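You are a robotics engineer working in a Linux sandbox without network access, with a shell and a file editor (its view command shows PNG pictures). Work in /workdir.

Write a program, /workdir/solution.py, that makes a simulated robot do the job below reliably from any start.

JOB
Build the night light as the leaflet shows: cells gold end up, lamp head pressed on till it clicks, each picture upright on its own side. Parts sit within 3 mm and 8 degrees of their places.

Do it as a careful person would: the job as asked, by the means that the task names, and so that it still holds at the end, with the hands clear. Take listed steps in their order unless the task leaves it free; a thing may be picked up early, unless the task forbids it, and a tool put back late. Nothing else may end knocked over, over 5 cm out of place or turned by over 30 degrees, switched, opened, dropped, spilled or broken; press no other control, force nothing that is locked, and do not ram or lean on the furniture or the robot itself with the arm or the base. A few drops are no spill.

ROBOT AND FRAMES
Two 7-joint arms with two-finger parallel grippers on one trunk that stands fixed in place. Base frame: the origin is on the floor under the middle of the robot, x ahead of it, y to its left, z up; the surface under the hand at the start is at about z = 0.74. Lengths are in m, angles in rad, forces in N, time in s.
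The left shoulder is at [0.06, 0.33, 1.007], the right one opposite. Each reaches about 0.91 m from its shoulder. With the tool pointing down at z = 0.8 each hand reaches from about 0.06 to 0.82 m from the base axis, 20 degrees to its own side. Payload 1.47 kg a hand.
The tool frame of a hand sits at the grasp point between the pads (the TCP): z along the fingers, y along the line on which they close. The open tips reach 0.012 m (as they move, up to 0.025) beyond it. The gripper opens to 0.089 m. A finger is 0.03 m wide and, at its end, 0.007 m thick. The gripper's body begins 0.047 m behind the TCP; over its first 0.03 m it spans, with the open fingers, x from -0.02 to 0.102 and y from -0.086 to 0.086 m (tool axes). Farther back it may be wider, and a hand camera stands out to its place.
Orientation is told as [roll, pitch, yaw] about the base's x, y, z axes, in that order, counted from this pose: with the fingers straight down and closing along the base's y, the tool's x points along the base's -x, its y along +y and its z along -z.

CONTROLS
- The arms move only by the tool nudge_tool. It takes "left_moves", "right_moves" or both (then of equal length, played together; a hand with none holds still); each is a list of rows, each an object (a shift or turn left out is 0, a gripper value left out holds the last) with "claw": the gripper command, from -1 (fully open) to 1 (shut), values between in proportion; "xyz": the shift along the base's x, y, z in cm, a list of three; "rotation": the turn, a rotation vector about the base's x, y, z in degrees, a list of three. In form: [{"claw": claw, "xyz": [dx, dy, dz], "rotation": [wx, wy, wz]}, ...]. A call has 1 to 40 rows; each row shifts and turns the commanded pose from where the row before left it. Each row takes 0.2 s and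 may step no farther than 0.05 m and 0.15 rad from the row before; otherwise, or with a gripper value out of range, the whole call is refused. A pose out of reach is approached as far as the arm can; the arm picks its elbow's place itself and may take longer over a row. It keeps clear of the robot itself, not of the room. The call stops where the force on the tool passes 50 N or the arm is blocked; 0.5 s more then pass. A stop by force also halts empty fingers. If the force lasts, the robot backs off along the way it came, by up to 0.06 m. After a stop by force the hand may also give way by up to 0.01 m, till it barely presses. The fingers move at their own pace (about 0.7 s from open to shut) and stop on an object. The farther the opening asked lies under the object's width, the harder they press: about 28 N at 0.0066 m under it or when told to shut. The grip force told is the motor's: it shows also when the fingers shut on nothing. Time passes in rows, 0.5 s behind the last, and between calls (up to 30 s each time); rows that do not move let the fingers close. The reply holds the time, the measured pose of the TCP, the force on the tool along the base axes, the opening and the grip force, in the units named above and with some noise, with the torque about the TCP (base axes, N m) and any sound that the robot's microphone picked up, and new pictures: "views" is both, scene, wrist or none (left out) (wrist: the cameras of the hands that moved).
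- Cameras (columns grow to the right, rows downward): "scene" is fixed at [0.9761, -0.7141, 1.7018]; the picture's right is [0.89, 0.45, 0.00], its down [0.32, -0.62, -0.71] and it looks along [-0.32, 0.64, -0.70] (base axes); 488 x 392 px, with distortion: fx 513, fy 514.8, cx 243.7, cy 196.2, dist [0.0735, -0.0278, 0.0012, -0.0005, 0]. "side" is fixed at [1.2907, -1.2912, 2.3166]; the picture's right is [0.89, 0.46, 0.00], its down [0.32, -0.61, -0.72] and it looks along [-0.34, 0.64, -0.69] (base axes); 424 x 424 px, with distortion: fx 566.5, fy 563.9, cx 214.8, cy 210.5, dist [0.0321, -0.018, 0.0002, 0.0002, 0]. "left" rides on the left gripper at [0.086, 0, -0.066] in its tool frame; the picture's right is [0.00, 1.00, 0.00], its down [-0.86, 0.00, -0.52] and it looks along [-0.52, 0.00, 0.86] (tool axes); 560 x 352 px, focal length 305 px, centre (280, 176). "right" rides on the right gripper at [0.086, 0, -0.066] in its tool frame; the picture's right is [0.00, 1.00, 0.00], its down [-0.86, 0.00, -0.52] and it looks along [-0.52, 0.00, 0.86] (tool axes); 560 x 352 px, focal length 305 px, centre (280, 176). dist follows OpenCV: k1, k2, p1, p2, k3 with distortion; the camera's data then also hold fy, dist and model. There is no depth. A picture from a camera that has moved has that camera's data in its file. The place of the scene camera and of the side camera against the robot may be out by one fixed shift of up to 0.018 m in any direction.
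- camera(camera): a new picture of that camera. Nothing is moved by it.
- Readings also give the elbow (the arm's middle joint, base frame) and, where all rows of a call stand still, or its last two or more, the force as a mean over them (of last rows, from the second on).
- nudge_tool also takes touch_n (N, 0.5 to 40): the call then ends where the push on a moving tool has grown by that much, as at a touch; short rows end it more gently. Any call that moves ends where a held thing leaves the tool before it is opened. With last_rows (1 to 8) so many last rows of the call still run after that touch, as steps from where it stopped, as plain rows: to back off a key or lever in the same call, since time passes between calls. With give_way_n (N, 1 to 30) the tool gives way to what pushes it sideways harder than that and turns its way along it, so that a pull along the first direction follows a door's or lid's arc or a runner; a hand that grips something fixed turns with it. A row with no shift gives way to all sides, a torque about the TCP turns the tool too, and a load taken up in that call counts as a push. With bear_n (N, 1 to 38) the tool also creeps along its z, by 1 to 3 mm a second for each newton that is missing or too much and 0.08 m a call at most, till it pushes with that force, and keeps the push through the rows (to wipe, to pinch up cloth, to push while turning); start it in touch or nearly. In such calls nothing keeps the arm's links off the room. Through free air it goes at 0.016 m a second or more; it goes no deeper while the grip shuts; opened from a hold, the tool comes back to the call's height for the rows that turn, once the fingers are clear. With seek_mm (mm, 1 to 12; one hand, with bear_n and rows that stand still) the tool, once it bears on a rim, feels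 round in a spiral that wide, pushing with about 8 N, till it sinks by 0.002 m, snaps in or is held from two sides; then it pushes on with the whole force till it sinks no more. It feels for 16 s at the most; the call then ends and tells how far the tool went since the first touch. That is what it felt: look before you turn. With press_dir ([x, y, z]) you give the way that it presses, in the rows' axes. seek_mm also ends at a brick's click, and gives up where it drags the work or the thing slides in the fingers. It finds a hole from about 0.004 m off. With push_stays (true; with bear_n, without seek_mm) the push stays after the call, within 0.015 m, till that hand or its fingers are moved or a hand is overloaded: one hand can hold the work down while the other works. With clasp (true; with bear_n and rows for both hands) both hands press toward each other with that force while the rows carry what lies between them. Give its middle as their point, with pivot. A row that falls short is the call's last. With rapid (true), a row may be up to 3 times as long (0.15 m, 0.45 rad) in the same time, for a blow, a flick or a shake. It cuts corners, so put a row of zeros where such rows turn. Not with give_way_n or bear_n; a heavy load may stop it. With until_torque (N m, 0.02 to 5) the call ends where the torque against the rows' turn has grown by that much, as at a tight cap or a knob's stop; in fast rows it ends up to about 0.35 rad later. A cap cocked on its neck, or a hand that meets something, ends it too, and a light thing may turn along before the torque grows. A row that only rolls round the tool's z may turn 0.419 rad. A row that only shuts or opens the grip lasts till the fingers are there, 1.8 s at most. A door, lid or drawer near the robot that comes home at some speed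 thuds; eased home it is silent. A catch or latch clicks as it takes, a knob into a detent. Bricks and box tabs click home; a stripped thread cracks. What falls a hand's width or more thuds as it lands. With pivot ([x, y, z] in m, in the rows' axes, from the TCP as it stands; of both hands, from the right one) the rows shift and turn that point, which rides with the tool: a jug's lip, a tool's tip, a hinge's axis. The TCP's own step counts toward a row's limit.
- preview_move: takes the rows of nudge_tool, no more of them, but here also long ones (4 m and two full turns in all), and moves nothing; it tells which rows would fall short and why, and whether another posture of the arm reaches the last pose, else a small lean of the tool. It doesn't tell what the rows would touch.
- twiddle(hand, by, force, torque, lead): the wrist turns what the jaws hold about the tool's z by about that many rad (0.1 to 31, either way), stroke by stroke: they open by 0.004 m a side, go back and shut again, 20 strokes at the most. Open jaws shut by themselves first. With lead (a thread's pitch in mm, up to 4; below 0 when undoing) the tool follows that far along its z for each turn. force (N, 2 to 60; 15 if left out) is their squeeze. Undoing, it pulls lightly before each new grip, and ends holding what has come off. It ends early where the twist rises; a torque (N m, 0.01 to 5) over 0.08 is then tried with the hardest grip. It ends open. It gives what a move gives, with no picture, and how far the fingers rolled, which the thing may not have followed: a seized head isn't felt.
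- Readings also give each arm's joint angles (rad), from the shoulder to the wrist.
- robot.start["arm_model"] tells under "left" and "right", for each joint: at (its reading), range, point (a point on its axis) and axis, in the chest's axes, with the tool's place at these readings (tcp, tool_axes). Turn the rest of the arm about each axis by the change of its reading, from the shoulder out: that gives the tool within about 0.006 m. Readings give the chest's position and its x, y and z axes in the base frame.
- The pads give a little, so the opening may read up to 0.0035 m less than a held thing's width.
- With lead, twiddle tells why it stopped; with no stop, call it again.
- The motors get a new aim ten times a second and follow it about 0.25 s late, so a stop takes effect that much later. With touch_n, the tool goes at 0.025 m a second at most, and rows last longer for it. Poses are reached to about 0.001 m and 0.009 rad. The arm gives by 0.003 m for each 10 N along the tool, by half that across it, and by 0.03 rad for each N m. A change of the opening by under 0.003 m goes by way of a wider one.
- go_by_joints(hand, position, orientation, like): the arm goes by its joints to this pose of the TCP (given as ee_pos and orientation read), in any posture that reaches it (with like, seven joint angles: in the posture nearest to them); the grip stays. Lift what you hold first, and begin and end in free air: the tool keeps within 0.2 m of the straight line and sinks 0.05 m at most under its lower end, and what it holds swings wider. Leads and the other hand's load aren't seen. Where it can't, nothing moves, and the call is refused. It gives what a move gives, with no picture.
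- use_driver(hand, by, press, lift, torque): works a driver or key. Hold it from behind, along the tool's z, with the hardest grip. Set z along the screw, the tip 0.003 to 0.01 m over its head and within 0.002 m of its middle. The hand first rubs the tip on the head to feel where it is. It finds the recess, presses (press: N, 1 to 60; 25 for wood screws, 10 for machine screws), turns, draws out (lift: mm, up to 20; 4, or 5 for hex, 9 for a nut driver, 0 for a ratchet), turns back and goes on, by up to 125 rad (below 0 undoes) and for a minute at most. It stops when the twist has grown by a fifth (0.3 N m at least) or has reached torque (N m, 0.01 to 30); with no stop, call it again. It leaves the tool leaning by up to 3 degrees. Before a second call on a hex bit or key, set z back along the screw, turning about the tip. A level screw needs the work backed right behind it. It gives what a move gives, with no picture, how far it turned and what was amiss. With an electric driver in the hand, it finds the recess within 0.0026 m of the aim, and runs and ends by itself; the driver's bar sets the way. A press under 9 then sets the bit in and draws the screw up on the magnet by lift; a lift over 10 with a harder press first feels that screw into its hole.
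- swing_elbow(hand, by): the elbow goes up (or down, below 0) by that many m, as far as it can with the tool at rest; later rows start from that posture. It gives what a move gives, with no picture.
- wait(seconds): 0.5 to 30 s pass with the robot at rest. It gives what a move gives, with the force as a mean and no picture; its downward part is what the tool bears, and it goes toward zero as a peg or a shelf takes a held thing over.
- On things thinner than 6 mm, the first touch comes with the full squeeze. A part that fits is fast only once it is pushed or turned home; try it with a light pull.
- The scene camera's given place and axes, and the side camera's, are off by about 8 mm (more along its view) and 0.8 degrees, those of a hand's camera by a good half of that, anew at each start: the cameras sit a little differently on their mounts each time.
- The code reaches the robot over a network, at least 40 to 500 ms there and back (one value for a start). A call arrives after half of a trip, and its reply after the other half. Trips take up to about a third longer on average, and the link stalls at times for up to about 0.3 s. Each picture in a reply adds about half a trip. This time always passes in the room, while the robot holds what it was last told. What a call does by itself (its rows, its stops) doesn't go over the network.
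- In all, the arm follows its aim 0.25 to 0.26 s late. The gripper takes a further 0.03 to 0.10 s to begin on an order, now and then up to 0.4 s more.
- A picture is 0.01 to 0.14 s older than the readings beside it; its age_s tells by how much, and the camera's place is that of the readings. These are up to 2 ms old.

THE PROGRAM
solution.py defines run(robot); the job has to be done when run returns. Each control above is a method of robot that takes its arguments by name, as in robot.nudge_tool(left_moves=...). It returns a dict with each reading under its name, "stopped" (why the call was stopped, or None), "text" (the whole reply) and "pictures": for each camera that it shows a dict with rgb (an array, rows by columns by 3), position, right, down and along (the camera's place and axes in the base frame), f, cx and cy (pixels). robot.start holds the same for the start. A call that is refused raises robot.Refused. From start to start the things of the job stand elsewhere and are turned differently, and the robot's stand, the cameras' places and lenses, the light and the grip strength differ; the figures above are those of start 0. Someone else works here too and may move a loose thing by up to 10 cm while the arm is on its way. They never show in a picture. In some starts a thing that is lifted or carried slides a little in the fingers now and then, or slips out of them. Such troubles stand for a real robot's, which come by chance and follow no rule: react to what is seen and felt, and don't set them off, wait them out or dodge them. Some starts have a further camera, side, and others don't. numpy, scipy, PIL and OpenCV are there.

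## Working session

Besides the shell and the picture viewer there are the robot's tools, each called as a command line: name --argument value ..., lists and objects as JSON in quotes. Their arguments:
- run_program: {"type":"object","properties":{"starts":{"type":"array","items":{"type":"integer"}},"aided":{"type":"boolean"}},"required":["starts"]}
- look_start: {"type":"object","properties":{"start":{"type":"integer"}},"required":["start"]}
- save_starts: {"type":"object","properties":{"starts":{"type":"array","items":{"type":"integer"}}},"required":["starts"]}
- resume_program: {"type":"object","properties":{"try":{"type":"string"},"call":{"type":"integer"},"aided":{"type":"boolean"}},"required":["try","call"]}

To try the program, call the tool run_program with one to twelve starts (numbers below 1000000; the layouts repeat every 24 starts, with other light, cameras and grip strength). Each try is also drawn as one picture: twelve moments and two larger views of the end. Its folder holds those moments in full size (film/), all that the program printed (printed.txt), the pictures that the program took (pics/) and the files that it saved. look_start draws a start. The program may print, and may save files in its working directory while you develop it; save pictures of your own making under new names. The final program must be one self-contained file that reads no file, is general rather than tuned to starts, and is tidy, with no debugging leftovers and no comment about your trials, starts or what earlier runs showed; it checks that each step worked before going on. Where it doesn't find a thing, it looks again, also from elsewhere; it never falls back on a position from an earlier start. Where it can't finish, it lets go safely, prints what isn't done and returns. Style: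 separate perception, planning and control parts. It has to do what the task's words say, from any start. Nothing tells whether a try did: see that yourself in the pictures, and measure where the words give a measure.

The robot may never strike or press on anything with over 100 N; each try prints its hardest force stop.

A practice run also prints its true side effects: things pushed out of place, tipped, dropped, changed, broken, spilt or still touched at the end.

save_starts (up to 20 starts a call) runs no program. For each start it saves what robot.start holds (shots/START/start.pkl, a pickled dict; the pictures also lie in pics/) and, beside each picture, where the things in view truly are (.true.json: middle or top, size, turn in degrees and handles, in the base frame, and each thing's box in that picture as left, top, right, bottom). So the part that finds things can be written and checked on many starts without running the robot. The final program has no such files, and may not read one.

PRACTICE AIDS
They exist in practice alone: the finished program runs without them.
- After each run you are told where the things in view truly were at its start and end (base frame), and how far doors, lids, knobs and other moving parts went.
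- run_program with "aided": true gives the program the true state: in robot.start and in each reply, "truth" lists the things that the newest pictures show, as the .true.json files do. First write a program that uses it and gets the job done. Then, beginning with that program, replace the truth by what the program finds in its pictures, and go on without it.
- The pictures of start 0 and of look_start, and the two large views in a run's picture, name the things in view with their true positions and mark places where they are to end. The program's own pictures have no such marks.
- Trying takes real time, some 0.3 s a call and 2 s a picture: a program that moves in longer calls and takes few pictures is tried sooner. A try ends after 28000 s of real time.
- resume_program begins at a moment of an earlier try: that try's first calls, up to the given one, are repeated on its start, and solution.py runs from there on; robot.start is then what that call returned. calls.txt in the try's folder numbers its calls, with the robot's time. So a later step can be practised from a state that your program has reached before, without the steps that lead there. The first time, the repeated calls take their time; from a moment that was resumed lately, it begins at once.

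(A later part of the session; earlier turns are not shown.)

```bash
cd /workdir; cat src/e_z_next.py; cat tmp/t46.py
```

```text
# ----------------------------------------------------------------------------
# Planning: the next move
# ----------------------------------------------------------------------------

NO_PLAN = np.inf, None


class Planner:
    """Decides which part goes where next, and by which hand and grasp. A plan is a cost and a Move or a Drag."""

    def __init__(self, kit, hands):
        self.kit, self.hands = kit, hands
        self.tried = []     # points at which a part was missed, pressed on or laid down

    def obstacles(self, but=None):
        return Obstacles(self.kit.at_rest(but))

    def fit_for(self, part, holder):
        return (FITS if holder is self.kit.base else HOLDER_FITS)[part.kind]

    def short_for(self, grasp, holder):
        """How far over its seat a part is let go."""
        return grasp.short if holder is self.kit.base else 0

    def times_tried(self, point):
        return sum(norm(point - other) < 0.02 for other in self.tried)

    def remoteness(self, point):
        """How far a point is from where the nearer arm works best."""
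        return abs(min(norm((point - hand.arm.shoulder)[:2]) for hand in self.hands) - 0.53)

    # Moves from one place to another

    def stance(self, hand, obstacles, grasp, part, holder, poses, affordable=np.inf):
        """Of the poses on a holder (or on the table) the best to bring a part to with a grasp: its cost and index."""
        if holder is None:
            return best_stance(hand.arm, obstacles, grasp, poses, APPROACH, affordable)
        fit, short = self.fit_for(part, holder), self.short_for(grasp, holder)
        if short > 0.9 * (fit.entry - fit.safe):
            return NO_PLAN
        poses = shifted(holder.pose @ poses, Z * short)
        return best_stance(hand.arm, obstacles, grasp, poses, fit.hover - short, affordable)

    def plan(self, part, grasps, goals, best=NO_PLAN):
        """The cheapest plan that brings a part to a goal (a holder, poses on it, a cost); best if none is cheaper."""
        obstacles, turns = self.obstacles(part), symmetries(part.shape)
        for grasp, hand in itertools.product(sorted(grasps, key=lambda grasp: grasp.cost), self.hands):
            cost = grasp.cost + 0.08 * (not hand.active)
            pick, k = best_stance(hand.arm, obstacles, grasp, part.pose @ turns, APPROACH, best[0] - cost)
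            if k is None:
                continue
            cost += pick * (1 + self.times_tried((part.pose @ turns[k] @ grasp.local)[:3, 3]))
            for holder, poses, extra in goals:
                if cost + extra < best[0]:
                    put, n = self.stance(hand, obstacles, grasp, part, holder, poses, best[0] - cost - extra)
                    if cost + put + extra < best[0]:
                        best = cost + put + extra, Move(part, turns[k], hand, grasp, holder, poses[n])
        return best

    def plan_fitting(self, part, place):
        goals = [(self.kit.base, place @ symmetries(part.shape), 0)]
        best = self.plan(part, grasps_for(part.kind), goals)
        if best[0] > BRUSHING and part.parent is None and part.kind in ("post", "panel", "frame"):
            return self.plan(part, rescue_grasps_for(part.kind), goals, best)
        return best

    def plan_pressing(self, part):
        """The hand and the tool pose with which shut fingers touch a part to press it home; None if no hand can."""
        obstacles, point, options = self.obstacles(part), PRESS_POINTS[part.kind], []
        poses = part.pose @ symmetries(part.shape)
        heights = poses[:, 2] @ np.r_[point * MM, 1]
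        poses = poses[heights > heights.max() - MM]
        for tilt, heading, hand in itertools.product((0, 12, 24, 35), (0, 90, 180, 270), self.hands):
            grasp = Grasp(point, 0, 0, 0, heading, tilt)
            cost, k = best_stance(hand.arm, obstacles, grasp, poses, 0.02, np.inf)
            if k is not None:
                options.append((cost + grasp.cost + 0.1 * (not hand.active), (hand, poses[k] @ grasp.local)))
        return cheapest(options)[1]

    def lift_for(self, hand, up):
        """How far the part just gripped has to be lifted along up to be clear of everything."""
        obstacles, body, least = self.obstacles(), hand.body(), FITS[hand.held.kind].lift
        for lift in np.arange(least, 0.13, 0.015):
            T = shifted(hand.tool, up * lift)
            if hand.arm.strain(T) < 3 and obstacles.clearance(placed(body, T), table=False) > 3 * MM:
                return lift
        return least

    # Stopovers, for a part that has to be gripped anew

    def holder_goals(self, part, holders):
        """The vacant places of a part in those holders, as goals."""
        goals = []
        for holder in holders:
            places = [T @ symmetries(part.shape) for owner, T in self.kit.places_of(part)
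                      if owner is holder and (part.parent is not holder or norm((T - part.local)[:3, 3]) > MM)]
            if places:
                goals.append((holder, np.concatenate(places), 0 if holder is self.kit.base else 0.5))
        return goals

    def outlook(self, part):
        """A function that tells, for poses of a part on the table, what it costs to get it from there into a holder."""
        obstacles, ways = self.obstacles(part), []
        goals = self.holder_goals(part, (self.kit.base, self.kit.tray, self.kit.rack))
        for grasp, hand in itertools.product(grasps_for(part.kind) + rescue_grasps_for(part.kind), self.hands):
            costs = [self.stance(hand, obstacles, grasp, part, holder, poses, NO_OUTLOOK - grasp.cost)[0] + extra
                     for holder, poses, extra in goals]
            ways.append((grasp.cost + min(costs, default=np.inf), hand, grasp))

        def cost_from(poses):
            best = NO_OUTLOOK
            for cost, hand, grasp in sorted(ways, key=lambda way: way[0]):
                if cost < best:
                    best = min(best, cost + best_stance(hand.arm, obstacles, grasp, poses, APPROACH, best - cost)[0])
            return best

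        return cost_from

    def standing_goals(self, part, obstacles, outlook):
        shape, goals = part.shape, []
        yaws = np.array([upright(0, 0, 0, yaw) for yaw in np.arange(24) * np.pi / 12])
        for spot in free_spots(obstacles, self.kit.area, norm(shape.surface[:, :2]).max() + 0.02):
            cost = outlook(shifted(yaws, spot)) + 2 * self.remoteness(spot) + self.times_tried(spot)
            goals.append((None, shifted(yaws, spot), cost))
            if part.kind == "roof":     # let go at this slant, it drops on its foot
                slanted = on_table(shape, pose(rotation=turn(Y * np.radians(55))) @ pose(-shape.middle))
                goals.append((None, shifted(yaws @ slanted, spot * (1, 1, 0)), cost + 3))
        return goals

    def lying_goals(self, part, obstacles, outlook):
        goals = []
        for spot, heading in itertools.product(free_spots(obstacles, self.kit.area, 0.04), np.arange(12) * np.pi / 6):
            flat, tipped = lying_poses(part, spot, heading)
            room = obstacles.clearance(part.shape.at(flat[0]), 0.04, table=False)
            if room > 0.012:
                cost = 1 + outlook(flat) + 4 * self.remoteness(spot) + (0.04 - room) / 0.02 + 2 * self.times_tried(spot)
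                goals.append((None, flat, cost))
                if len(tipped):
                    goals.append((None, tipped, cost + 2))
        return goals

    def table_goals(self, part, outlook):
        """Poses on the table at which a part can be set down, as goals."""
        obstacles, goals = self.obstacles(part), []
        if part.kind not in ("post", "panel"):
            goals += self.standing_goals(part, obstacles, outlook)
        if part.kind not in ("frame", "roof"):
            goals += self.lying_goals(part, obstacles, outlook)
        return sorted(goals, key=lambda goal: goal[2])

    def plan_setting_down(self, hand):
        """The holder (None for the table) and the pose to which the held part can be brought; None if there is none."""
        part, obstacles, options = hand.held, self.obstacles(), []
        goals = self.holder_goals(part, (self.kit.tray, self.kit.rack)) + self.table_goals(part, self.outlook(part))
        for holder, poses, extra in goals:
            cost, k = self.stance(hand, obstacles, hand.grasp, part, holder, poses)
            if k is not None:
                options.append((cost + extra, (holder, poses[k])))
        return cheapest(options)[1]

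    # Drags, for a part that can't be gripped where it is

    def stroke(self, part, obstacles, point, shift, gain):
        """The Drag with which shut fingers, pressed on a point of a part, go by that shift; None if no hand can."""
        lengthwise_first = sorted(np.arange(12) * np.pi / 6, key=lambda yaw: abs(np.sin(yaw)))
        poses = np.array([upright(*point, np.arctan2(shift[1], shift[0]) + yaw) for yaw in lengthwise_first])
        for tilt, hand in itertools.product((0, 20, 40), self.hands):
            grasp = Grasp((0, 0, FINGER * np.sin(np.radians(tilt))), 0, 0, 0, 0, tilt)
            for start in poses @ grasp.local:
                way = np.array([shifted(start, shift * share) for share in (0, 1, 0.5, 0.25, 0.75)])
                in_reach = hand.arm.strain(shifted(way, Z * 0.02)).max() < 2
                if in_reach and all(crowding(obstacles, grasp, T) < 3 for T in way):
                    return Drag(part, hand, start, shift, gain)
        return None

    def freeing_drag(self, part, outlook):
        """A Drag that brings a lying part to where it can be gripped, or at least towards more room; or None."""
        obstacles, surface, middle = self.obstacles(part), apply(part.pose, part.shape.surface), part.middle
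        if part.parent or np.ptp(surface[:, 2]) > 75 * MM:
            return None
        lying = on_table(part.shape, levelled(part.pose, part.shape.middle)) @ symmetries(part.shape)
        here, *others = [(outlook(shifted(lying, shift)) + 25 * self.remoteness(middle + shift) - 100 * room, shift)
                         for shift, room in drag_shifts(part, self.kit.known(but=part), self.kit.area)]
        better = sorted((option for option in others if option[0] < here[0] - 0.2), key=lambda option: option[0])
        drags = (self.stroke(part, obstacles, *way) for _, shift in better[:20] for way in drag_strokes(part, shift))
        return next(filter(None, drags), None)

    def righting_drag(self, part):
        """For a part that stands askew in its place on the base, the Drag that draws its top back; else None."""
        top = PRESS_POINTS[part.kind] * MM
        for holder, place in self.kit.places_of(part):
            seated, point = holder.pose @ place, apply(part.pose, top)
            shift = (apply(seated, top) - point) * (1, 1, 0)
            askew = norm((seated - part.pose)[:3, 3]) < 5 * MM and 2 * MM < norm(shift) < 18 * MM
            if holder is self.kit.base and askew and self.times_tried(point) < 2:
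                return self.stroke(part, self.obstacles(part), point, shift, shift * norm(shift) / 0.03)
        return None

    # The choice

    def plan_detour(self, part, best):
        """For a part that can't well be fitted from where it is: a stopover, or else a drag, or else best."""
        grasps = grasps_for(part.kind) + rescue_grasps_for(part.kind)
        best = self.plan(part, grasps, self.holder_goals(part, (self.kit.tray, self.kit.rack)), best)
        if best[0] < BRUSHING:
            return best
        outlook = self.outlook(part)
        best = self.plan(part, grasps, self.table_goals(part, outlook), best)
        drag = self.freeing_drag(part, outlook) if best[0] > BRUSHING else None
        return (BRUSHING, drag) if drag else best

    def share_out(self, parts):
        """A plan for each part of a step, with the step's places shared out so that all are easy to reach."""
        plans = [[self.plan_fitting(part, T) for holder, T in self.kit.places_of(part) if holder is self.kit.base]
                 or [NO_PLAN] for part in parts]
        orders = list(itertools.permutations(range(min(map(len, plans))), len(parts))) or [[0] * len(parts)]
        shares = ([own[k] for own, k in zip(plans, order)] for order in orders)
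        return min(shares, key=lambda share: sum(min(cost, 50) for cost, _ in share))

    def choose(self, parts, stopover=False):
        """The next move with the parts of a step, or None: the hardest of those that go well, fallen parts first."""
        for part in parts:
            if not stopover and (drag := self.righting_drag(part)):
                return drag
        plans = []
        for part, (cost, move) in zip(parts, self.share_out(parts)):
            if cost > BRUSHING or stopover:
                cost, move = self.plan_detour(part, (cost + BRUSHING * stopover, move))
            if move:
                plans.append(((cost < BRUSHING, part.parent is None, cost), move))
        log("cost", max([plan[0] for plan in plans], default=[99])[-1])
        return max(plans, key=lambda plan: plan[0], default=NO_PLAN)[1]


def cheapest(options):
    return min(options, key=lambda option: option[0], default=NO_PLAN)
exec(open('/workdir/tmp/state.py').read())
job=load('027_start207',999); kit=job.kit; P=job.planner; part=kit.panels['star']
outlook=P.outlook(part); obstacles=P.obstacles(part); middle=part.middle
lying=on_table(part.shape,levelled(part.pose,part.shape.middle))@symmetries(part.shape)
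opts=[(outlook(shifted(lying,sh)),25*P.remoteness(middle+sh),100*room,sh) for sh,room in drag_shifts(part,kit.known(but=part),kit.area)]
print('here',opts[0]); print(len(opts))
for o in sorted(opts,key=lambda o:o[0]+o[1]-o[2])[:8]: print(o)
# where can shut fingers press at all
for u in (-30,0,30):
  for v in (15,40,65,90,102):
    point=apply(part.pose,np.array([u,0,v])*MM)+Z*.0015; res=[]
    for tilt,hand in itertools.product((0,10,20,30,40,55),job.hands):
        g=Grasp((0,0,FINGER*np.sin(np.radians(tilt))),0,0,0,0,tilt); T=np.array([upright(*point,y) for y in np.arange(24)*np.pi/12])@g.local
        st=hand.arm.strain(shifted(T,Z*.02)); ok=[k for k in range(24) if st[k]<2 and crowding(obstacles,g,T[k])<3]
        if ok: res.append(f'{hand.name[0]}{tilt}:{len(ok)}')
    print(u,v,point,res)
print(kit.area)
```

```bash
cd /workdir; cat src/e_plan.py
```

```text
# ----------------------------------------------------------------------------
# Planning: grasps and paths
# ----------------------------------------------------------------------------

class Obstacles:
    """The surfaces of the things in the way, as points."""

    def __init__(self, things):
        points = np.vstack([np.zeros((0, 3))] + [apply(thing.pose, thing.shape.surface) for thing in things])
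        self.points = points[np.argsort(points[:, 2])]

    def clearance(self, solids, enough=25 * MM, table=True):
        """The least distance from the solids to anything, below 0 if they cut into it."""
        least = enough
        for frame, half, is_round in solids:
            centre, R = frame[:3, 3], frame[:3, :3]
            extent = np.abs(R) @ half
            if table:
                least = min(least, centre[2] - extent[2] - TABLE)
            extent += max(least, 0)
            near = self.points[np.searchsorted(self.points[:, 2], centre[2] - extent[2]):] - centre
            near = near[(np.abs(near[:, 0]) < extent[0]) & (np.abs(near[:, 1]) < extent[1])] @ R
            if len(near):
                out = np.abs(near) - half
                if is_round:
                    out = np.c_[norm(near[:, :2]) - half[0], out[:, 2]]
                least = min(least, np.min(norm(np.maximum(out, 0)) + np.minimum(out.max(1), 0)))
        return least


class Grasp:
    """A way to hold a part: the tool's pose on it, the width held, and the opening to come and go with.

    In mm and degrees: the point of the part that lies between the pads, depth behind their tips and offset beside
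    their middle; the play on each side when open; how far short of its seat on the base the part has to be let go.
    """

    def __init__(self, point, depth, width, play, heading=0, tilt=0, offset=0, cost=0.0, short=0):
        self.short = short * MM
        self.width, self.opening = width * MM, min(width + 2 * play, 89) * MM
        R = tool_rotation(np.radians(heading), np.radians(tilt))
        self.local = pose(np.array(point) * MM - R @ (offset * MM, 0, finger_reach(self.width) - depth * MM), R)
        self.cost = cost + (tilt / 35) ** 2 + abs(offset) / 40


Move = collections.namedtuple("Move", "part turned hand grasp holder place")
Drag = collections.namedtuple("Drag", "part hand start shift gain")


class Fit:
    """How a kind of part goes into its place. Heights are over its seat, in mm; forces in N."""

    def __init__(self, lift, hover, entry, safe, play, touch, force):
        self.lift = lift * MM       # lifts it out of its holder
        self.hover = hover * MM     # where it is aimed
        self.entry = entry * MM     # where it would meet the rim
        self.safe = safe * MM       # this far in, it stays when let go
        self.play = play * MM       # how far beside the middle it still goes in
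        self.touch, self.force = touch, force   # to stop at on the rim, and once it is in


FITS = {"cell": Fit(24, 28, 18, 9, 1.0, 7, 8), "lamp": Fit(20, 49, 39, 26, 2.0, 7, 20),
        "post": Fit(24, 22, 13, 7, 1.0, 9, 9), "panel": Fit(34, 128, 110, 40, 0.8, 4, 9),
        "frame": Fit(20, 19, 9, 5, 1.5, 5, 9), "roof": Fit(20, 20, 10, 5, 1.2, 6, 9)}
HOLDER_FITS = {"cell": Fit(24, 22, 12, 7, 1.0, 6, 6), "post": Fit(24, 22, 12, 7, 1.0, 8, 8),
               "panel": Fit(34, 36, 24, 12, 0.8, 4, 6)}
PRESS_POINTS = {"cell": 50 * Z, "lamp": 63 * Z, "post": 119 * Z, "panel": 109 * Z,
                "frame": 45 * Y + 11 * Z, "roof": 46.5 * Z}
APPROACH = 40 * MM      # the last straight stretch down to a grasp
OVERSHOOT = 6 * MM      # how far beyond its seat a part is sent, so that it is felt to arrive
BRUSHING = 20           # a move in which the fingers may brush against something costs at least this
NO_OUTLOOK = 8          # the cost of a stopover from which no single move leads on
FINGER = 15.5           # half a finger's width, in mm
TILTS = (0, -12, 12, 24, 35, 45, 55)
DRAG_POINTS = (15, 0), (0, 0), (35, 0), (20, 25), (20, -25), (-20, 0)   # ahead of and beside a part's middle, in mm


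def grasps_for(kind):
    if kind == "cell":
        return [Grasp((0, 0, 38), 10, 14, 6, 0, tilt, offset) for tilt in TILTS for offset in (0, -7, 7)]
    if kind == "lamp":
        return [Grasp((0, 0, 39), 12, 46, 8, 0, tilt) for tilt in TILTS]
    if kind == "post":
        return [Grasp((0, 0, 95), 15, 18, 6, heading, tilt) for tilt in TILTS for heading in (0, 90, 180, 270)]
    if kind == "panel":
        by_faces = [Grasp((x, 0, 96), 13, 3, 7, 0, tilt, cost=x / 40) for tilt in TILTS for x in (0, 14)]
        return by_faces + [Grasp((0, 0, 102), 7, 84, 3, 90, tilt, cost=0.6, short=28 + tilt / 5)
                           for tilt in (0, 12, 22, 27, 30, 34, 40)]
    if kind == "frame":
        return [Grasp((0, 45.5, 6), 4, 31, 7, heading) for heading in (0, 180)]
    return [Grasp((0, 0, 39.5), 7, 17.4, 7, heading, tilt) for tilt in TILTS for heading in (0, 22.5, 45, 67.5)]


def side_grasp(z, bite, width, play, heading, tilt, cost, short=0):
    """A grasp from the side whose fingers end bite beyond the part's axis, so that the part may lie on the table."""
    lean, side = np.cos(np.radians(tilt)), np.sign(tilt)
    offset = FINGER * np.clip(2 * lean, -1, 1)
    point = turn(Z * np.radians(heading)) @ (-side * (bite - FINGER * abs(lean) + offset * lean), 0, z)
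    grasp = Grasp(point, 0, width, play, heading, tilt, side * offset, short=short)
    grasp.cost = 1 + cost + ((abs(tilt) - 50) / 40) ** 2
    return grasp


def pinches():
    """Grasps on a panel's faces all along its edges, and with the side of the pads at its corners."""
    edges = [((x, 0, z), outwards, 0) for x in range(-36, 37, 12) for z, outwards in ((109, 0), (0, 180))]
    edges += [((42 * side, 0, z), 90 * side, 0) for z in range(6, 104, 12) for side in (1, -1)]
    for side in (1, -1):
        aside = 11.5 * side
        edges += [((38 * side, 0, 109), 0, aside), ((38 * side, 0, 0), 180, -aside),
                  ((42 * side, 0, 105), 90 * side, -aside), ((42 * side, 0, 4), 90 * side, aside)]
    grasps, slants, bites = [], range(-60, 61, 20), ((16, 5), (9, 3))
    for (point, outwards, offset), slant, (bite, play) in itertools.product(edges, slants, bites):
        x, _, z = point - turn(Y * np.radians(outwards)) @ Z * bite / 2
        tilt = wrap(outwards + slant, 360)
        grasps.append(Grasp((x, 0, z), bite / 2, 3, play, 0, tilt, offset, short=128 - z + abs(tilt) / 5))
        grasps[-1].cost = 8 / bite + (slant / 60) ** 2 + (tilt / 90) ** 2 + (abs(x) + 109 - z + 5 * abs(offset)) / 60
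    return grasps


@functools.cache
def rescue_grasps_for(kind):
    """Further grasps, for a part that lies or leans."""
    tilts = [side * tilt for tilt in (45, 55, 65, 90, 115, 135) for side in (1, -1)]
    if kind == "cell":
        return [side_grasp(z, 6, 14, play, 0, tilt, abs(z - 40) / 50 + 1 / play)
                for z in (40, 32, 20, 10) for play in (5, 2.5) for tilt in tilts]
    if kind == "lamp":
        return [side_grasp(z, 14, 46, 6, 0, tilt, abs(z - 40) / 50) for z in (40, 25) for tilt in tilts]
    if kind == "post":
        return [side_grasp(z, 8, 18, play, heading, tilt, abs(z - 80) / 60 + 1 / play) for z in (100, 80, 60, 35, 8)
                for play in (5, 2.5) for heading in (0, 90, 180, 270) for tilt in tilts]
    if kind == "panel":
        return pinches() + [side_grasp(z, bite, 84, 3, 90, tilt, abs(z - 100) / 60 + 1 / bite, 128 - z + abs(tilt) / 5)
                            for z in (100, 80, 55, 25) for bite in (1.8, 6) for tilt in tilts]
    if kind == "frame":
        return [Grasp((x, 45.5, 6), 4, 31, 5, heading, tilt, cost=abs(x) / 20)
                for x in (0, -10, 10) for heading in (0, 180) for tilt in (0, 20, -20, 40, -40, 55)]
    return [Grasp((20 * side, 0, 12), 8, 84, 3, 0, side * tilt) for tilt in range(30, 160, 15) for side in (1, -1)]


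def way_up(tool):
    """The direction nearest to straight up that leaves what is between the fingers there."""
    return unit(Z - tool[:3, 1] * tool[2, 1])


def crowding(obstacles, grasp, tool):
    """The cost of how near the hand comes to other things at a tool pose; infinite if it is too near."""
    if abs(tool[2, 1]) > 0.7 or lowest(finger_shape(grasp.width).at(tool)) < TABLE - 0.8 * MM:
        return np.inf
    fingers, body = 5 * MM, 18 * MM
    for height in (0, APPROACH / 3, APPROACH * 2 / 3):
        T = shifted(tool, way_up(tool) * height)
        fingers = obstacles.clearance(finger_shape(grasp.width, grasp.opening).at(T), fingers, table=False)
        body = obstacles.clearance(hand_shape(grasp.opening).at(T), body) if fingers > -2.5 * MM else 0
        if body < 5 * MM:
            return np.inf
    brushes = fingers < 1.2 * MM
    if brushes and obstacles.clearance(jaws_shape(grasp.opening).at(tool), MM, table=False) < 0:
        return np.inf
    return (1 - fingers / (5 * MM)) ** 2 * (2 * BRUSHING if brushes else 1) + (1 - body / (18 * MM)) ** 2


def best_stance(arm, obstacles, grasp, poses, lift, affordable):
    """Of the poses that a part may have, the best for grasping it and going straight up: its cost and index."""
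    tools = poses @ grasp.local
    strains = arm.strain(tools) + arm.strain(shifted(tools, Z * lift))
    best = np.inf, None
    for k in np.argsort(strains):
        if strains[k] >= min(best[0], affordable):
            break
        cost = strains[k] + crowding(obstacles, grasp, tools[k])
        if cost < best[0]:
            best = cost, k
    return best


def free_spots(obstacles, area, radius, count=8):
    """Points within a convex outline on the table with at least that much room around them, the roomiest first."""
    low, high = area.min(0), area.max(0)
    spots = grid(np.arange(low[0], high[0], 0.015), np.arange(low[1], high[1], 0.015), [TABLE])
    inside = np.array([cv2.pointPolygonTest(area, tuple(spot[:2]), True) for spot in spots])
    room = np.minimum(cKDTree(obstacles.points[:, :2]).query(spots[:, :2])[0], 2 * inside)
    found = []
    for k in np.argsort(-room):
        if room[k] > radius and all(norm(spots[k] - other) > 0.05 for other in found):
            found.append(spots[k])
    return found[:count]


def lying_poses(part, spot, heading):
    """The poses in which a part lies at a spot with its top towards heading, and those from which it tips there."""
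    shape = part.shape
    rolls = {"panel": (1, 3), "post": range(4)}.get(part.kind, (0, 2))
    lying = pose(spot, turn(Z * heading) @ turn(Y * np.pi / 2))
    flat = np.array([on_table(shape, lying @ seat(0, 0, 0, k) @ pose(-shape.middle)) for k in rolls])
    hinges = [(np.array(point) * MM, np.array(axis) * np.radians(55) * side) for side in (1, -1)
              for point, axis in (((0, 0, 0), X), ((0, 0, 109), X), ((42, 0, 0), Z), ((-42, 0, 0), Z))]
    tipped = [T @ about(*hinge) for T in flat for hinge in hinges] if part.kind == "panel" else []
    return flat, np.array([on_table(shape, T) for T in tipped if apply(T, shape.middle)[2] > TABLE + 0.01])


def drag_shifts(part, others, area):
    """Level shifts along which a part runs into nothing, each with the room that it then has."""
    surface, solids = apply(part.pose, part.shape.surface), solids_of(others)
    around, buried = cKDTree(Obstacles(others).points[:, :2]), within(surface, solids).sum()
    shifts = [0 * Z]
    for direction in ring(1, 0, 24):
        outwards = direction[:2] @ (area.mean(0) - part.middle[:2]) < 0
        for steps in range(1, 17):
            shift = direction * steps * 10 * MM
            outside = cv2.pointPolygonTest(area, tuple((part.middle + shift)[:2]), True) < 0.02
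            if within(surface + shift, solids).sum() > buried + 3 or outside and outwards:
                break
            if steps % 2 == 0:
                shifts.append(shift)
    return [(shift, np.minimum(around.query((surface + shift)[:, :2])[0], 0.05).mean()) for shift in shifts]


def drag_strokes(part, shift):
    """Ways to draw a lying part towards a shift: each a point to press on, the fingers' shift and the part's.

    A round part rolls at half the fingers' pace, so the stroke has to end before they run off its crest.
    """
    surface, middle, ahead = apply(part.pose, part.shape.surface), part.middle, unit(shift)
    across = np.cross(Z, part.pose[:3, 2]) * (not part.shape.period)
    rolled = across * (across @ shift)
    if norm(rolled) > 0.2 * norm(shift):
        crest = np.r_[middle[:2], surface[:, 2].max()]
        shares = [(behind, min((behind + 9 * MM) / norm(rolled), 1)) for behind in (10 * MM, 5 * MM, 0)]
        return [(crest - behind * unit(rolled), share * (shift + rolled), share * shift) for behind, share in shares]
    strokes = []
    for along, aside in DRAG_POINTS:
        point = middle + (along * ahead + aside * np.cross(Z, ahead)) * MM
        under = surface[norm((surface - point)[:, :2]) < 6 * MM]
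        if len(under):
            strokes.append((np.r_[point[:2], under[:, 2].max()], shift, shift))
    return strokes


def lowest(solids):
    return np.min(solids["frame"][:, 2, 3] - (np.abs(solids["frame"][:, 2, :3]) * solids["half"]).sum(1))


def exits(arm, T, height, roundabout):
    """Poses in reach at that height to which the tool might go straight from T, the most direct first.

    Roundabout ones may lie to any side and have the fingers turned downwards.
    """
    if height < T[2, 3] + 5 * MM:
        return [T]
    above, inward = shifted(T, Z * (height - T[2, 3])), unit((arm.shoulder - T[:3, 3]) * [1, 1, 0])
    if roundabout:
        straighten = unit(np.cross(Z, T[:3, 2])) * (np.pi - lean_of(T))
        options = np.array([shifted(about(above[:3, 3], share * straighten) @ above, aside)
                            for aside in np.vstack([0 * Z, ring(0.04, 0, 8), ring(0.1, 0, 8)]) for share in (0, 1)])
        return options[arm.strain(options) < 3]
    options = np.array([shifted(above, inward * step) for step in np.arange(0, 0.3, 0.01)])
    strains = arm.strain(options)
    k = np.argmax(strains < max(arm.strain(T), 0.8))
    return [options[k]] if np.isfinite(strains[k]) else []


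def route(arm, obstacles, body, A, B, joints, arrival=0.0):
    """A way from A to B that keeps the body (solids in the tool frame) clear, or None.

    It goes straight up to a first pose, by the joints to a second, no lower than arrival, and straight down;
    those two poses are returned. Where there is no such way, the straight stretches may slant and pass closer by.
    """

    def room(T):
        return obstacles.clearance(placed(body, T))

    def is_free(T, margin, widening=0.0):
        return room(T) >= min([margin] + [gap + widening * norm((T - end)[:3, 3]) for gap, end in ends]) - 2 * MM

    def way_out(end, height, roundabout):
        for top in exits(arm, end, height, roundabout):
            stretch = [] if end is A and touching else straight(end, top, 0.01 if roundabout else 0.02)
            if all(is_free(T, (6 if roundabout else 22) * MM) for T in stretch):
                return top
        return None

    ends, touching = [(room(T), T) for T in (A, B)], room(A) < 2 * MM
    for roundabout, height in itertools.product((False, True), np.arange(min(A[2, 3], B[2, 3]), 1.25, 0.02)):
        first, second = way_out(A, height, roundabout), way_out(B, max(height, arrival), roundabout)
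        if first is not None and second is not None:
            start, end = joints + wrap(arm.posture(first)[0] - arm.posture(A)[0]), arm.posture(second)[0]
            count = int(np.abs(end - start) @ (35, 35, 35, 25, 15, 15, 6)) + 2
            if all(is_free(arm.tool_at(q), 22 * MM, 0.15) for q in np.linspace(start, end, count)[1:-1]):
                log("route", roundabout, first[:3, 3], second[:3, 3]) if roundabout else None  # dev
                return first, second
    return None


def next_aim(misses, play):
    """Where to aim beside a hole's measured place, given the offsets at which the part met the rim."""
    if not misses:
        return np.zeros(3)
    steps = np.arange(-16, 17) * 0.25 * MM
    offsets = grid(steps, steps, [0])

    def enters(aim):
        return 1 / (1 + (norm(offsets - aim) / play) ** 6)

    chance = 1 / (1 + (norm(offsets) / MM) ** 2) ** 2
    for miss in misses:
        chance *= 1 - 0.9 * enters(miss * [1, 1, 0])
    return max(offsets[::2], key=lambda aim: chance @ enters(aim))
```

```bash
cd /workdir; cat src/g_move.py src/h_job.py src/i_run.py
```

```text
# ----------------------------------------------------------------------------
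# Control: moving about and looking
# ----------------------------------------------------------------------------

MOUNT_SPREAD = np.array([0.004, 0.004, 0.008, 0.008, 0.008, 0.008])


class Moved(Setback):
    """A thing was found at another place."""


class NotFound(Setback):
    """A thing was searched for in vain."""


class Workplace:
    """Both hands and what they know of the table."""

    def __init__(self, robot):
        self.robot, self.kit = robot, Kit()
        self.eyes = Eyes(self.kit)
        self.hands = [Hand(robot, name) for name in HANDS]
        self.planner = Planner(self.kit, self.hands)
        self.usual_support = {}     # for things that are hard to see
        self.knocked = {}           # parts that may be pushed askew, each with the part that fell against it

    # Moving

    def go(self, hand, target, watch=None):
        """Takes the hand to a pose, after the other one has made way."""
        if not hand.active:
            for other in self.hands:
                if other is not hand:
                    self.park(other)
            hand.active = True
        self.travel(hand, target, watch)

    def park(self, hand):
        target = pose((0.33, np.sign(hand.arm.shoulder[1]) * 0.45, 1.09), tool_rotation(np.pi))
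        if norm(hand.tool - target).max() > 0.02:
            self.travel(hand, target)
        hand.active = False

    def travel(self, hand, target, watch=None):
        """Goes up, across and down. Before it goes lower than the top of watch, it looks that this is in its place."""
        hand.ease()
        here, body, obstacles = hand.tool, hand.body(), self.planner.obstacles()
        dip = watch.top() + 8 * MM - lowest(placed(body, target)) if watch else 0
        way = route(hand.arm, obstacles, body, here, target, hand.read("joint angles"), target[2, 3] + dip)
        if way is None:
            raise Setback(f"there is no free way for the {hand.name} arm")
        if way[0] is not here:
            hand.move(way[0])
        hand.swing(way[1])
        if dip > 15 * MM:
            self.follow(hand.look(), watch)
        if way[1] is not target:
            hand.move(target, **({"touch_n": 8} if hand.held else {}))

    # Looking

    def look_from(self, hand, target):
        self.go(hand, target)
        if not hand.held:
            hand.set_opening(FULL_OPENING)
        return hand.look()

    def look_down(self, hand, spot, height):
        arm = hand.arm
        azimuth = arm.azimuth(spot)
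        R = tool_rotation(azimuth + np.pi, np.radians(31))
        for distance in np.arange(max(norm((spot - arm.shoulder)[:2]), 0.42), 0.3, -0.02):
            eye = np.r_[arm.shoulder[:2] + distance * np.array([np.cos(azimuth), np.sin(azimuth)]), height]
            target = pose(eye - R @ CAMERA_MOUNT[:3, 3], R)
            if arm.strain(target) < 0.5:
                break
        return self.look_from(hand, target)

    def look_around(self, hand, point, distance=0.2):
        """Views of a point from several sides, as far as the hand gets there."""
        views, obstacles = [], self.planner.obstacles()
        body = hand.body(None if hand.held else FULL_OPENING)
        for turned in (-1.9, 0.0, 1.9):
            heading = hand.arm.azimuth(point) + np.pi + turned
            for tilt, far in itertools.product((0, 20, 40), (distance, distance + 0.05, distance + 0.1)):
                R = tool_rotation(heading, np.radians(tilt if turned == 0 else 0))
                target = pose(point - R @ apply(CAMERA_MOUNT, Z * far), R)
                if hand.arm.strain(target) < 0.7 and obstacles.clearance(placed(body, target)) > 0.02:
                    views.append(self.look_from(hand, target))
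                    break
        return views

    def nearest_hand(self, point):
        return min(self.hands, key=lambda hand: norm((point - hand.arm.shoulder)[:2]) - 0.1 * hand.active)

    def find(self, thing, centre, radius, views):
        """Searches the views for a thing on the table, adding views from other places till it is found."""
        for x, y in ((0, 0), (-1, 1), (-1, -1), (1, -1), (1, 1), (0, 0)):
            if len(views) > 1:
                before, confidence = thing.pose, self.eyes.search(views, thing, centre, radius)
                log("search", thing.name, confidence, thing.pose[:3, 3])
                if confidence > FOUND:
                    return
                thing.pose = before
            spot = centre + np.array([x, y, 0]) * radius / 2
            views.append(self.look_down(self.nearest_hand(spot), spot, 1.15))
        raise NotFound(f"the {thing.name} was not found")

    def follow(self, view, thing):
        """Measures a thing on the table again. If it is not there, looks for it and raises Moved."""
        middle, support = thing.middle, self.eyes.refit([view], thing)
        if support is None or support >= min(IN_PLACE, 0.85 * self.usual_support.get(thing, 1)):
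            return
        show(self, view, "gone")
        if thing in self.kit.parts:
            thing.lose()
            self.recover(thing)
        else:
            self.find(thing, middle, 0.16, [])
        if norm(thing.middle - middle) < 4 * MM:
            self.usual_support[thing] = support
        raise Moved(f"the {thing.name} keeps moving")

    def examine(self, part, views=(), fallen=False, enough=MADE_OUT):
        """Measures a part from close by and says whether it is there; if not, it counts as lost."""
        views = list(views) + self.look_around(self.nearest_hand(part.middle), part.middle)
        part.attach(None, part.pose)
        confidence = self.eyes.make_out(views, part) if fallen else self.eyes.snug(views, part, rough=True)
        if part.kind == "post" and self.eyes.find_grooves(views, part):
            confidence = self.eyes.snug(views, part)
        log("examined", part.name, confidence, part.middle, part.pose[:3, 2])
        self.eyes.settle(part)
        log("settled", part.parent and part.parent.name, part.middle, part.pose[:3, 2])
        for view in views[-3:]: show(self, view, "examined")
        if confidence < (FOUND if part.parent else enough):
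            part.lose()
        return part.pose is not None

    def check_others(self, views, fallen, spot):
        """Notes the parts that another one has knocked when it fell at that spot."""
        for part in self.kit.parts:
            exposed = part is not fallen and part.pose is not None and not self.kit.shut_in(part)
            if exposed and norm((part.middle - spot)[:2]) < 0.25:
                support, count = self.eyes.support(views, part)
                log("other", part.name, support, count)
                if support < 0.5 and count > 80:
                    holder, place = part.parent, part.local
                    if not self.examine(part, views[-4:]):
                        part.attach(holder, place)
                    elif part.parent:
                        continue
                    self.knocked[part] = fallen

    def recover(self, part):
        """Looks for a lost part, first where it was last seen and then all around."""
        centre, views = apply(part.last_seen, part.shape.middle) * (1, 1, 0) + Z * TABLE, []
        shifts = (0, 0), (-0.1, 0.1), (-0.1, -0.1), (0.1, -0.1), (0.1, 0.1), (0, 0.25), (0, -0.25)
        for (x, y), enough in zip(shifts, np.linspace(MADE_OUT, FOUND, len(shifts))):
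            spot = centre + (x, y, 0)
            new = self.look_around(self.nearest_hand(spot), spot, 0.34)
            views += new + [self.look_down(self.nearest_hand(spot), spot, 1.13)]
            for view in views[-len(new) - 1:]: show(self, view, "lost")
            for holder in (self.kit.base, self.kit.tray, self.kit.rack):
                if (self.eyes.refit(views, holder, 0.5) or 1) < 0.5:
                    with contextlib.suppress(Setback):
                        self.find(holder, holder.middle, 0.16, views)
            for guess in self.eyes.search_fallen(views, part, spot, 0.24)[:2]:
                part.pose = guess
                if self.examine(part, views[-4:], True, enough):
                    self.check_others(views, part, centre)
                    return
            if not x and not y:
                self.check_others(views, part, centre)
        inwards = unit(np.r_[self.kit.area.mean(0) - centre[:2], 0])
        part.last_seen = pose(centre + 0.03 * inwards)      # so that the next search looks from other places
        raise NotFound(f"the {part.name} was not found")

    # The first survey

    def survey(self):
        """Finds all things and calibrates the hand cameras on them."""
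        kit, scene = self.kit, self.robot.start["pictures"]["scene"]
        middle = scene["position"] + scene["along"] * (TABLE + 0.04 - scene["position"][2]) / scene["along"][2]
        for hand in self.hands:
            hand.rise(max(1.09 - hand.tool[2, 3], 0), 0.04)
        left, right = self.hands
        views = [self.look_down(hand, middle + (x, y, 0), 1.17)
                 for hand, x, y in ((left, -0.12, 0.1), (left, 0.1, 0.1), (right, -0.1, -0.15), (right, 0.12, -0.15))]
        for thing in kit.loose:
            self.find(thing, middle, 0.45, views)
        for hand in (right, left):
            views += self.look_around(hand, apply(kit.base.pose, Z * 0.02))
        tray_middle = apply(kit.tray.pose, (0, 0.027, 0.09))
        views += self.look_around(self.nearest_hand(tray_middle), tray_middle)
        spreads = {left.camera: np.r_[MOUNT_SPREAD, 0, 0, 0.002],
                   right.camera: np.r_[MOUNT_SPREAD, 0.002, 0.002, 0.002]}
        marks = kit.base, kit.frame, kit.tray, kit.rack
        for _ in range(3):
            if self.eyes.calibrate(views, marks, spreads) > IN_PLACE:
                break
        self.eyes.find_tab(views)
        self.eyes.sort_panels(views)
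        for post in kit.posts:
            self.eyes.find_grooves(views, post, presumed=0.3)
        self.eyes.fit(views, {thing: self.eyes.resting(thing) for thing in marks}, spreads)
        for hand in self.hands:
            hand.mount.pose = hand.tool
            log("camera", hand.name, hand.camera.error * 1000)
        for thing in (kit.lamp, kit.roof):
            self.eyes.locate(views, thing, reach=9 * MM)
        self.find(kit.leaflet, middle, 0.45, views)
        for thing in kit.loose:  # dev
            log("found", thing.name, thing.pose[:3, 3], np.degrees(yaw_of(thing.pose)), self.eyes.confidence(views, thing))
        feet = [apply(thing.pose, thing.shape.surface) for thing in kit.loose if thing is not kit.leaflet]
        feet.append(apply(kit.leaflet.pose, grid((-0.2, 0.2), [0], [0])))
        kit.area = cv2.convexHull(np.float32(np.vstack(feet)[:, :2]))[:, 0]

# ----------------------------------------------------------------------------
# Control: the job
# ----------------------------------------------------------------------------

MOST_MOVES = 36     # how many moves it may take to fit one more part
MOST_SEARCHES = 7   # how many of these may be searches in vain


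class Job(Workplace):
    """Carries out the planner's moves and checks each of them."""

    # Handling a part

    def pick(self, hand, part, grasp):
        tips, up = Z * finger_reach(grasp.width), way_up(part.pose @ grasp.local)
        self.go(hand, shifted(part.pose @ grasp.local, up * APPROACH), watch=part.root)
        hand.set_opening(grasp.opening)
        view = hand.look()
        self.follow(view, part.root)
        show(self, view, "pick")
        target = part.pose @ grasp.local
        hand.trim(shifted(target, up * APPROACH), tips, min(1.2 * MM, (grasp.opening - grasp.width) / 6))
        hand.rise((target - hand.tool)[:3, 3] @ up, up=up, touch_n=4)
        reached = hand.tool[2, 3] < target[2, 3] + 4 * MM
        if reached:
            hand.trim(target, tips, 1.0 * MM)
        if not (reached and hand.grip(part, grasp.width)):
            self.let_go(hand, grasp)
            self.planner.tried.append(target[:3, 3])
            part.lose()
            raise Setback(f"the fingers missed the {part.name}")
        log("gripped", hand.gap, part.local[:3, 3] * 1000, inverse(grasp.local)[:3, 3] * 1000)
        hand.rise(self.planner.lift_for(hand, up), up=up)
        self.measure_held(hand, hand.look())

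    def measure_held(self, hand, view):
        before = hand.held.pose  # dev
        self.eyes.in_hand(view, hand.held, hand.pads)
        log("in hand", (inverse(before) @ hand.held.pose)[:3, 3] * 1000, np.degrees(turn_vector((inverse(before) @ hand.held.pose)[:3, :3])), self.eyes.support([view], hand.held))
        show(self, view, "held")

    def let_go(self, hand, grasp):
        hand.release(grasp.opening)
        hand.rise(APPROACH, 8 * MM, up=way_up(hand.tool))

    def deliver(self, hand, grasp, holder, place):
        """Brings the held part to a place of a holder, or to a pose on the table, and checks that it is there."""
        part = hand.held
        if holder:
            hand.sounds = ""
            height = self.put(hand, grasp, holder, place)
            if part is self.kit.lamp and "snap" not in hand.sounds:
                self.press_home(part, height)
            self.inspect(hand, part, abs(height) < 4 * MM and hand.active and part.last_seen is None)
            return
        self.go(hand, shifted(place @ inverse(part.local), Z * 0.025))
        self.measure_held(hand, hand.look())
        hand.trim(shifted(place @ inverse(part.local), Z * 0.025), part.local[:3, 3], 2 * MM)
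        hand.rise(-0.025 - OVERSHOOT, 1.5 * MM, touch_n=2)
        self.let_go(hand, grasp)
        part.pose = place
        self.planner.tried.append(np.r_[part.middle[:2], TABLE])
        self.examine(part)

    def put(self, hand, grasp, holder, place):
        """Brings the held part into a place of a holder and lets go of it. Returns how far it stood too high."""
        part, poses, misses = hand.held, place @ symmetries(hand.held.shape), []
        for _ in range(4):
            _, k = self.planner.stance(hand, self.planner.obstacles(), grasp, part, holder, poses)
            if k is None:
                raise Setback(f"the place of the {part.name} is out of reach")
            try:
                seated = holder.pose @ poses[k] @ inverse(part.local)
                self.go(hand, shifted(seated, Z * self.planner.fit_for(part, holder).hover), watch=holder)
                while len(misses) < 9:
                    height = self.insert(hand, self.planner.short_for(grasp, holder), holder, poses[k], misses)
                    if height is not None:
                        self.let_go(hand, grasp)
                        part.attach(holder, poses[k])
                        return height
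                break
            except Moved:
                continue
        raise Setback(f"the {part.name} does not go into its place")

    def insert(self, hand, short, holder, place, misses):
        """One try, down to short of the seat. Returns how far the part ended over that; None if it met the rim."""
        part, view = hand.held, hand.look()
        self.follow(view, holder)
        self.measure_held(hand, view)
        fit, seated = self.planner.fit_for(part, holder), holder.pose @ place

        def error():
            return (part.pose - seated)[:3, 3]

        aim = next_aim(misses, fit.play) + Z * fit.hover
        hand.trim(shifted(seated @ inverse(part.local), aim), part.local[:3, 3])
        log("  aim", aim * 1000, error() * 1000, np.degrees(turn_vector(part.pose[:3, :3] @ seated[:3, :3].T)))
        hand.lower(error()[2], fit.entry, short or -OVERSHOOT, fit.touch)
        log("  down", error() * 1000, hand.push)
        if fit.entry - fit.safe > error()[2] > short + 3 * MM:
            hand.lower(error()[2], fit.entry, short or -OVERSHOOT, fit.force)
            log("  more", error() * 1000, hand.push)
        landed = error()
        if landed[2] < fit.entry - fit.safe and not short:
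            hand.ease()
            self.measure_held(hand, hand.look())
            log("  seen", error() * 1000)
        if error()[2] < fit.entry - fit.safe:
            return error()[2] - short
        log("  MISS")
        misses.append(landed)
        hand.rise(fit.hover - error()[2])
        return None

    def inspect(self, hand, part, close_look):
        """Checks that a part sits in its place, and presses it home if it stands too high."""
        holder, place = part.parent, part.local
        views = [hand.look()] if close_look else []
        for _ in range(4):
            part.local = place
            views = views or self.look_around(hand, apply(part.pose, PRESS_POINTS[part.kind] * MM))
            self.eyes.refit(views, holder)
            height, support = self.eyes.height_in_place(views, part)
            log("placed", height * 1000, support, len(views))
            for view in views[:2]: show(self, view, "after")
            if part.kind == "post" and not close_look and self.eyes.find_grooves(views, part):
                part.attach(None, part.pose)
                raise Setback("the post's grooves face the wrong way")
            if support > IN_PLACE and height < 2 * MM:
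                part.local = place
                return
            if not close_look:
                if support < IN_PLACE:
                    break
                self.press_home(part, height)
            views, close_look = [], False
        part.lose()
        raise Setback(f"the {part.name} does not sit in its place")

    def press_home(self, part, height):
        """Presses on a part with shut fingers."""
        plan = self.planner.plan_pressing(part)
        if plan is None:
            raise Setback(f"the {part.name} can't be pressed home")
        hand, target = plan
        hand.set_opening(0)
        self.go(hand, shifted(target, Z * 0.02))
        hand.rise(-0.045 - height, 1.5 * MM, touch_n=FITS[part.kind].force + 8)
        hand.rise(0.03)

    def drag(self, part, hand, start, shift, gain):
        """Presses lightly on a part with shut fingers and draws them along, which should move the part by gain."""
        log("== drag", part.name, hand.name, np.degrees(tool_angles(start)), start[:3, 3], shift)
        hand.set_opening(0)
        self.go(hand, shifted(start, Z * 0.025))
        hand.rise(-0.03, 1.5 * MM, touch_n=3)
        count = int(norm(shift) / (2.5 * MM)) + 1
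        hand.send([{"xyz": (shift * 100 / count).tolist()}] * count, bear_n=4, press_dir=[0, 0, -1])
        hand.rise(0.03)
        self.planner.tried.append(apply(start, Z * finger_reach(0)))
        part.pose = shifted(part.pose, gain)
        self.examine(part)

    def set_aside(self, hand):
        """Sets the held part down wherever that can be done."""
        plan = self.planner.plan_setting_down(hand)
        if plan is None:
            raise Setback(f"there is no place to set the {hand.held.name} down")
        self.deliver(hand, hand.grasp, *plan)

    # The whole job

    def move_one_of(self, parts, stopover=False):
        move = self.planner.choose(parts, stopover)
        if move is None:
            for part in parts:      # if one is nearly in its place, the next step shows whether that will do
                self.eyes.settle(part, 8 * MM)
            raise Setback(f"no grasp reaches both the {parts[0].name} and its place")
        if isinstance(move, Drag):
            self.drag(*move)
            return
        part, turned, hand, grasp, holder, place = move
        log("==", part.name, hand.name, np.degrees(tool_angles(grasp.local)), grasp.width, holder and holder.name, place[:3, 3], place[:3, 2])
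        part.pose, hand.grasp = part.pose @ turned, grasp
        self.pick(hand, part, grasp)
        self.deliver(hand, grasp, holder, place)
        truth_log(self, part.name)

    def relieve_knocked(self):
        """Takes away what has fallen against other parts, and sees whether those have sprung back."""
        for fallen in set(self.knocked.values()):
            if fallen.parent is None:
                self.move_one_of([fallen], stopover=True)
        while self.knocked:
            part, _ = self.knocked.popitem()
            if part.pose is not None and self.kit.shut_in(part):
                self.eyes.settle(part, 20 * MM)
            elif part.pose is not None:
                self.examine(part)

    def advance(self):
        """Makes the next move."""
        for hand in self.hands:
            if hand.held:
                self.set_aside(hand)
        lost = [part for part in self.kit.parts if part.pose is None]
        if self.kit.area is None:
            self.survey()
        elif lost:
            self.recover(lost[0])
        elif self.knocked:
            self.relieve_knocked()
        else:
            self.move_one_of(self.kit.missing()[0])

    def build(self):
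        """Works through the leaflet till it is done or the moves stop bringing it further."""
        fewest = np.inf
        while self.kit.missing() or self.knocked:
            left = sum(map(len, self.kit.missing()))
            if left < fewest:
                fewest, moves, searches = left, 0, 0
            moves += 1
            if moves > MOST_MOVES:
                raise Setback("the moves bring it no further")
            try:
                self.advance()
            except Setback as setback:
                log("SETBACK", setback)
                searches += isinstance(setback, NotFound)
                if moves == MOST_MOVES or searches == MOST_SEARCHES:
                    raise

    def clear_hands(self):
        """Sets down what the hands still hold and takes them out of the way."""
        def drop_gently(hand):
            hand.rise(TABLE - hand.tool[2, 3], touch_n=2)
            self.let_go(hand, hand.grasp)

        for hand in sorted(self.hands, key=lambda hand: not hand.active):
            for way_out in (self.set_aside, drop_gently):
                with contextlib.suppress(Setback, self.robot.Refused):
                    if hand.held:
                        way_out(hand)
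            with contextlib.suppress(Setback, self.robot.Refused):
                self.park(hand)


def run(robot):
    job = Job(robot)
    try:
        job.build()
    except Exception as trouble:
        log(traceback.format_exc())
        print(f"Stopped: {trouble}")
    job.clear_hands()
    missing = [part.name for parts in job.kit.missing() for part in parts]
    print("Not fitted: " + ", ".join(missing) if missing else "The night light is built.")
```

```bash
cd /workdir; ls runs | tail -20; ls runs/027_start210 | head -40; tail -5 runs/027_start210/calls.txt; tail -15 runs/027_start210/log.txt; cat runs/027_start210/printed.txt | tail; cat tmp/resurvey.py; free -m; nproc
```

```text
026_start195
026_start196
026_start197
026_start198
026_start199
026_start200
026_start201
026_start202
027_start197
027_start203
027_start204
027_start205
027_start206
027_start207
027_start208
027_start209
027_start210
027_start211
027_start212
027_start213
calls.txt
film
film.png
jobs.seq
log.txt
o001_pick.jpg
o002_held.jpg
o003_held.jpg
o004_held.jpg
pics
printed.txt
replies.pkl
solution.py
states.seq
46 111.5 s nudge_tool
47 112.5 s nudge_tool
48 113.8 s nudge_tool
49 119.2 s nudge_tool
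50 120.2 s nudge_tool
   shown 2 held
      #44 l 2r [ 0.  0. 40.]   -> [526.7 133.9 861.4] F [ 0.7  0.6 -0.4] g 0.0144  t 106.6 
      #45 l 0r [0 0 0]  go_by_joints e[ 0.  -0.4 -0.6] q[ 0.52  0.86 -0.02  1.06  0.1   1.42  0.38] -> [603.6   8.  861.2] F [-0.1  0.6 -1. ] g 0.0144  t 109.8 
      #46 l 1r [ -0.    0.4 -21.3]  {'touch_n': 8} -> [604.    8.2 840.5] F [-0.4  0.6 -0.9] g 0.0144  t 111.5 
      #47 l 1r [0. 0. 0.]  {'views': 'wrist'} -> [604.1   8.2 841. ] F [ 0.  -0.  -0.2] g 0.0144  t 112.5 
follow base [ 0.3517 -0.2713  0.    ] -0.01712 0.9782 158
in hand [-0.1265 -0.1768 -0.2621] [-0.0171  0.024  -0.0035] (0.884 56)
   shown 3 held
      #48 l 1r [-0.9 -0.5 -0.6]   -> [603.   8. 840.] F [-0.3 -0.2 -0.4] g 0.0144  t 113.8 
  aim [ 0.  0. 28.] [-0.21  0.27 27.62] [ 0.1361 -0.0966 -0.0803]
      #49 l 23r [  0.    0.  -33.6]  {'touch_n': 7} -> [602.9   8.3 812.7] F [-0.2 -0.2  1. ] g 0.0144 stopped in row 23 (left hand): the force on the tool changed by as muc t 119.2 
  down [-0.3125  0.5706  0.3211] 1
      #50 l 1r [0. 0. 0.]  {'views': 'wrist'} -> [603.    8.2 812.7] F [0.1 0.  0.7] g 0.0144  t 120.2 
in hand [0.0998 0.0783 0.0289] [0.0008 0.0091 0.0013] (0.9005 38)
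   shown 4 held
"""replays the survey of a clean run on the pictures that it saved"""
import sys,json,glob
sys.argv,ARGS=sys.argv[:1],sys.argv[1:]
exec(open('/workdir/tmp/dry.py').read().split("def dry(")[0])
def log(*a):
    if a[0] not in ('follow',): print(*a)
def pic(f):
    d=json.load(open(f[:-4]+'.json')); d={k:np.array(v) if isinstance(v,list) else v for k,v in d.items()}; d['rgb']=cv2.imread(f)[:,:,::-1].copy(); return d
def resurvey(run,n):
    rb=Mock(n); rb.start['pictures']['scene']=pic(f'/workdir/runs/{run}/pics/000_scene.png'); job=rb.job=Job(rb)
    files=[f for f in sorted(glob.glob(f'/workdir/runs/{run}/pics/*.png')) if '/000_' not in f]; views=[]
    def look_from(hand,target):
        f=files.pop(0); assert hand.name in f,(f,hand.name)
        job.go(hand,target)
        views.append(View(pic(f),hand.camera,.0888)); return views[-1]
    job.look_from=look_from
    job.survey(); return job,views,files
if __name__=='__main__':
    job,views,files=resurvey(ARGS[0],int(ARGS[1])); print(files)
    sheet([overlay(job.eyes,v,job.kit.known(),1) for v in views],3)
               total        used        free      shared  buff/cache   available
Mem:            3984         368        3273          13         584        3616
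Swap:              0           0           0
2
```

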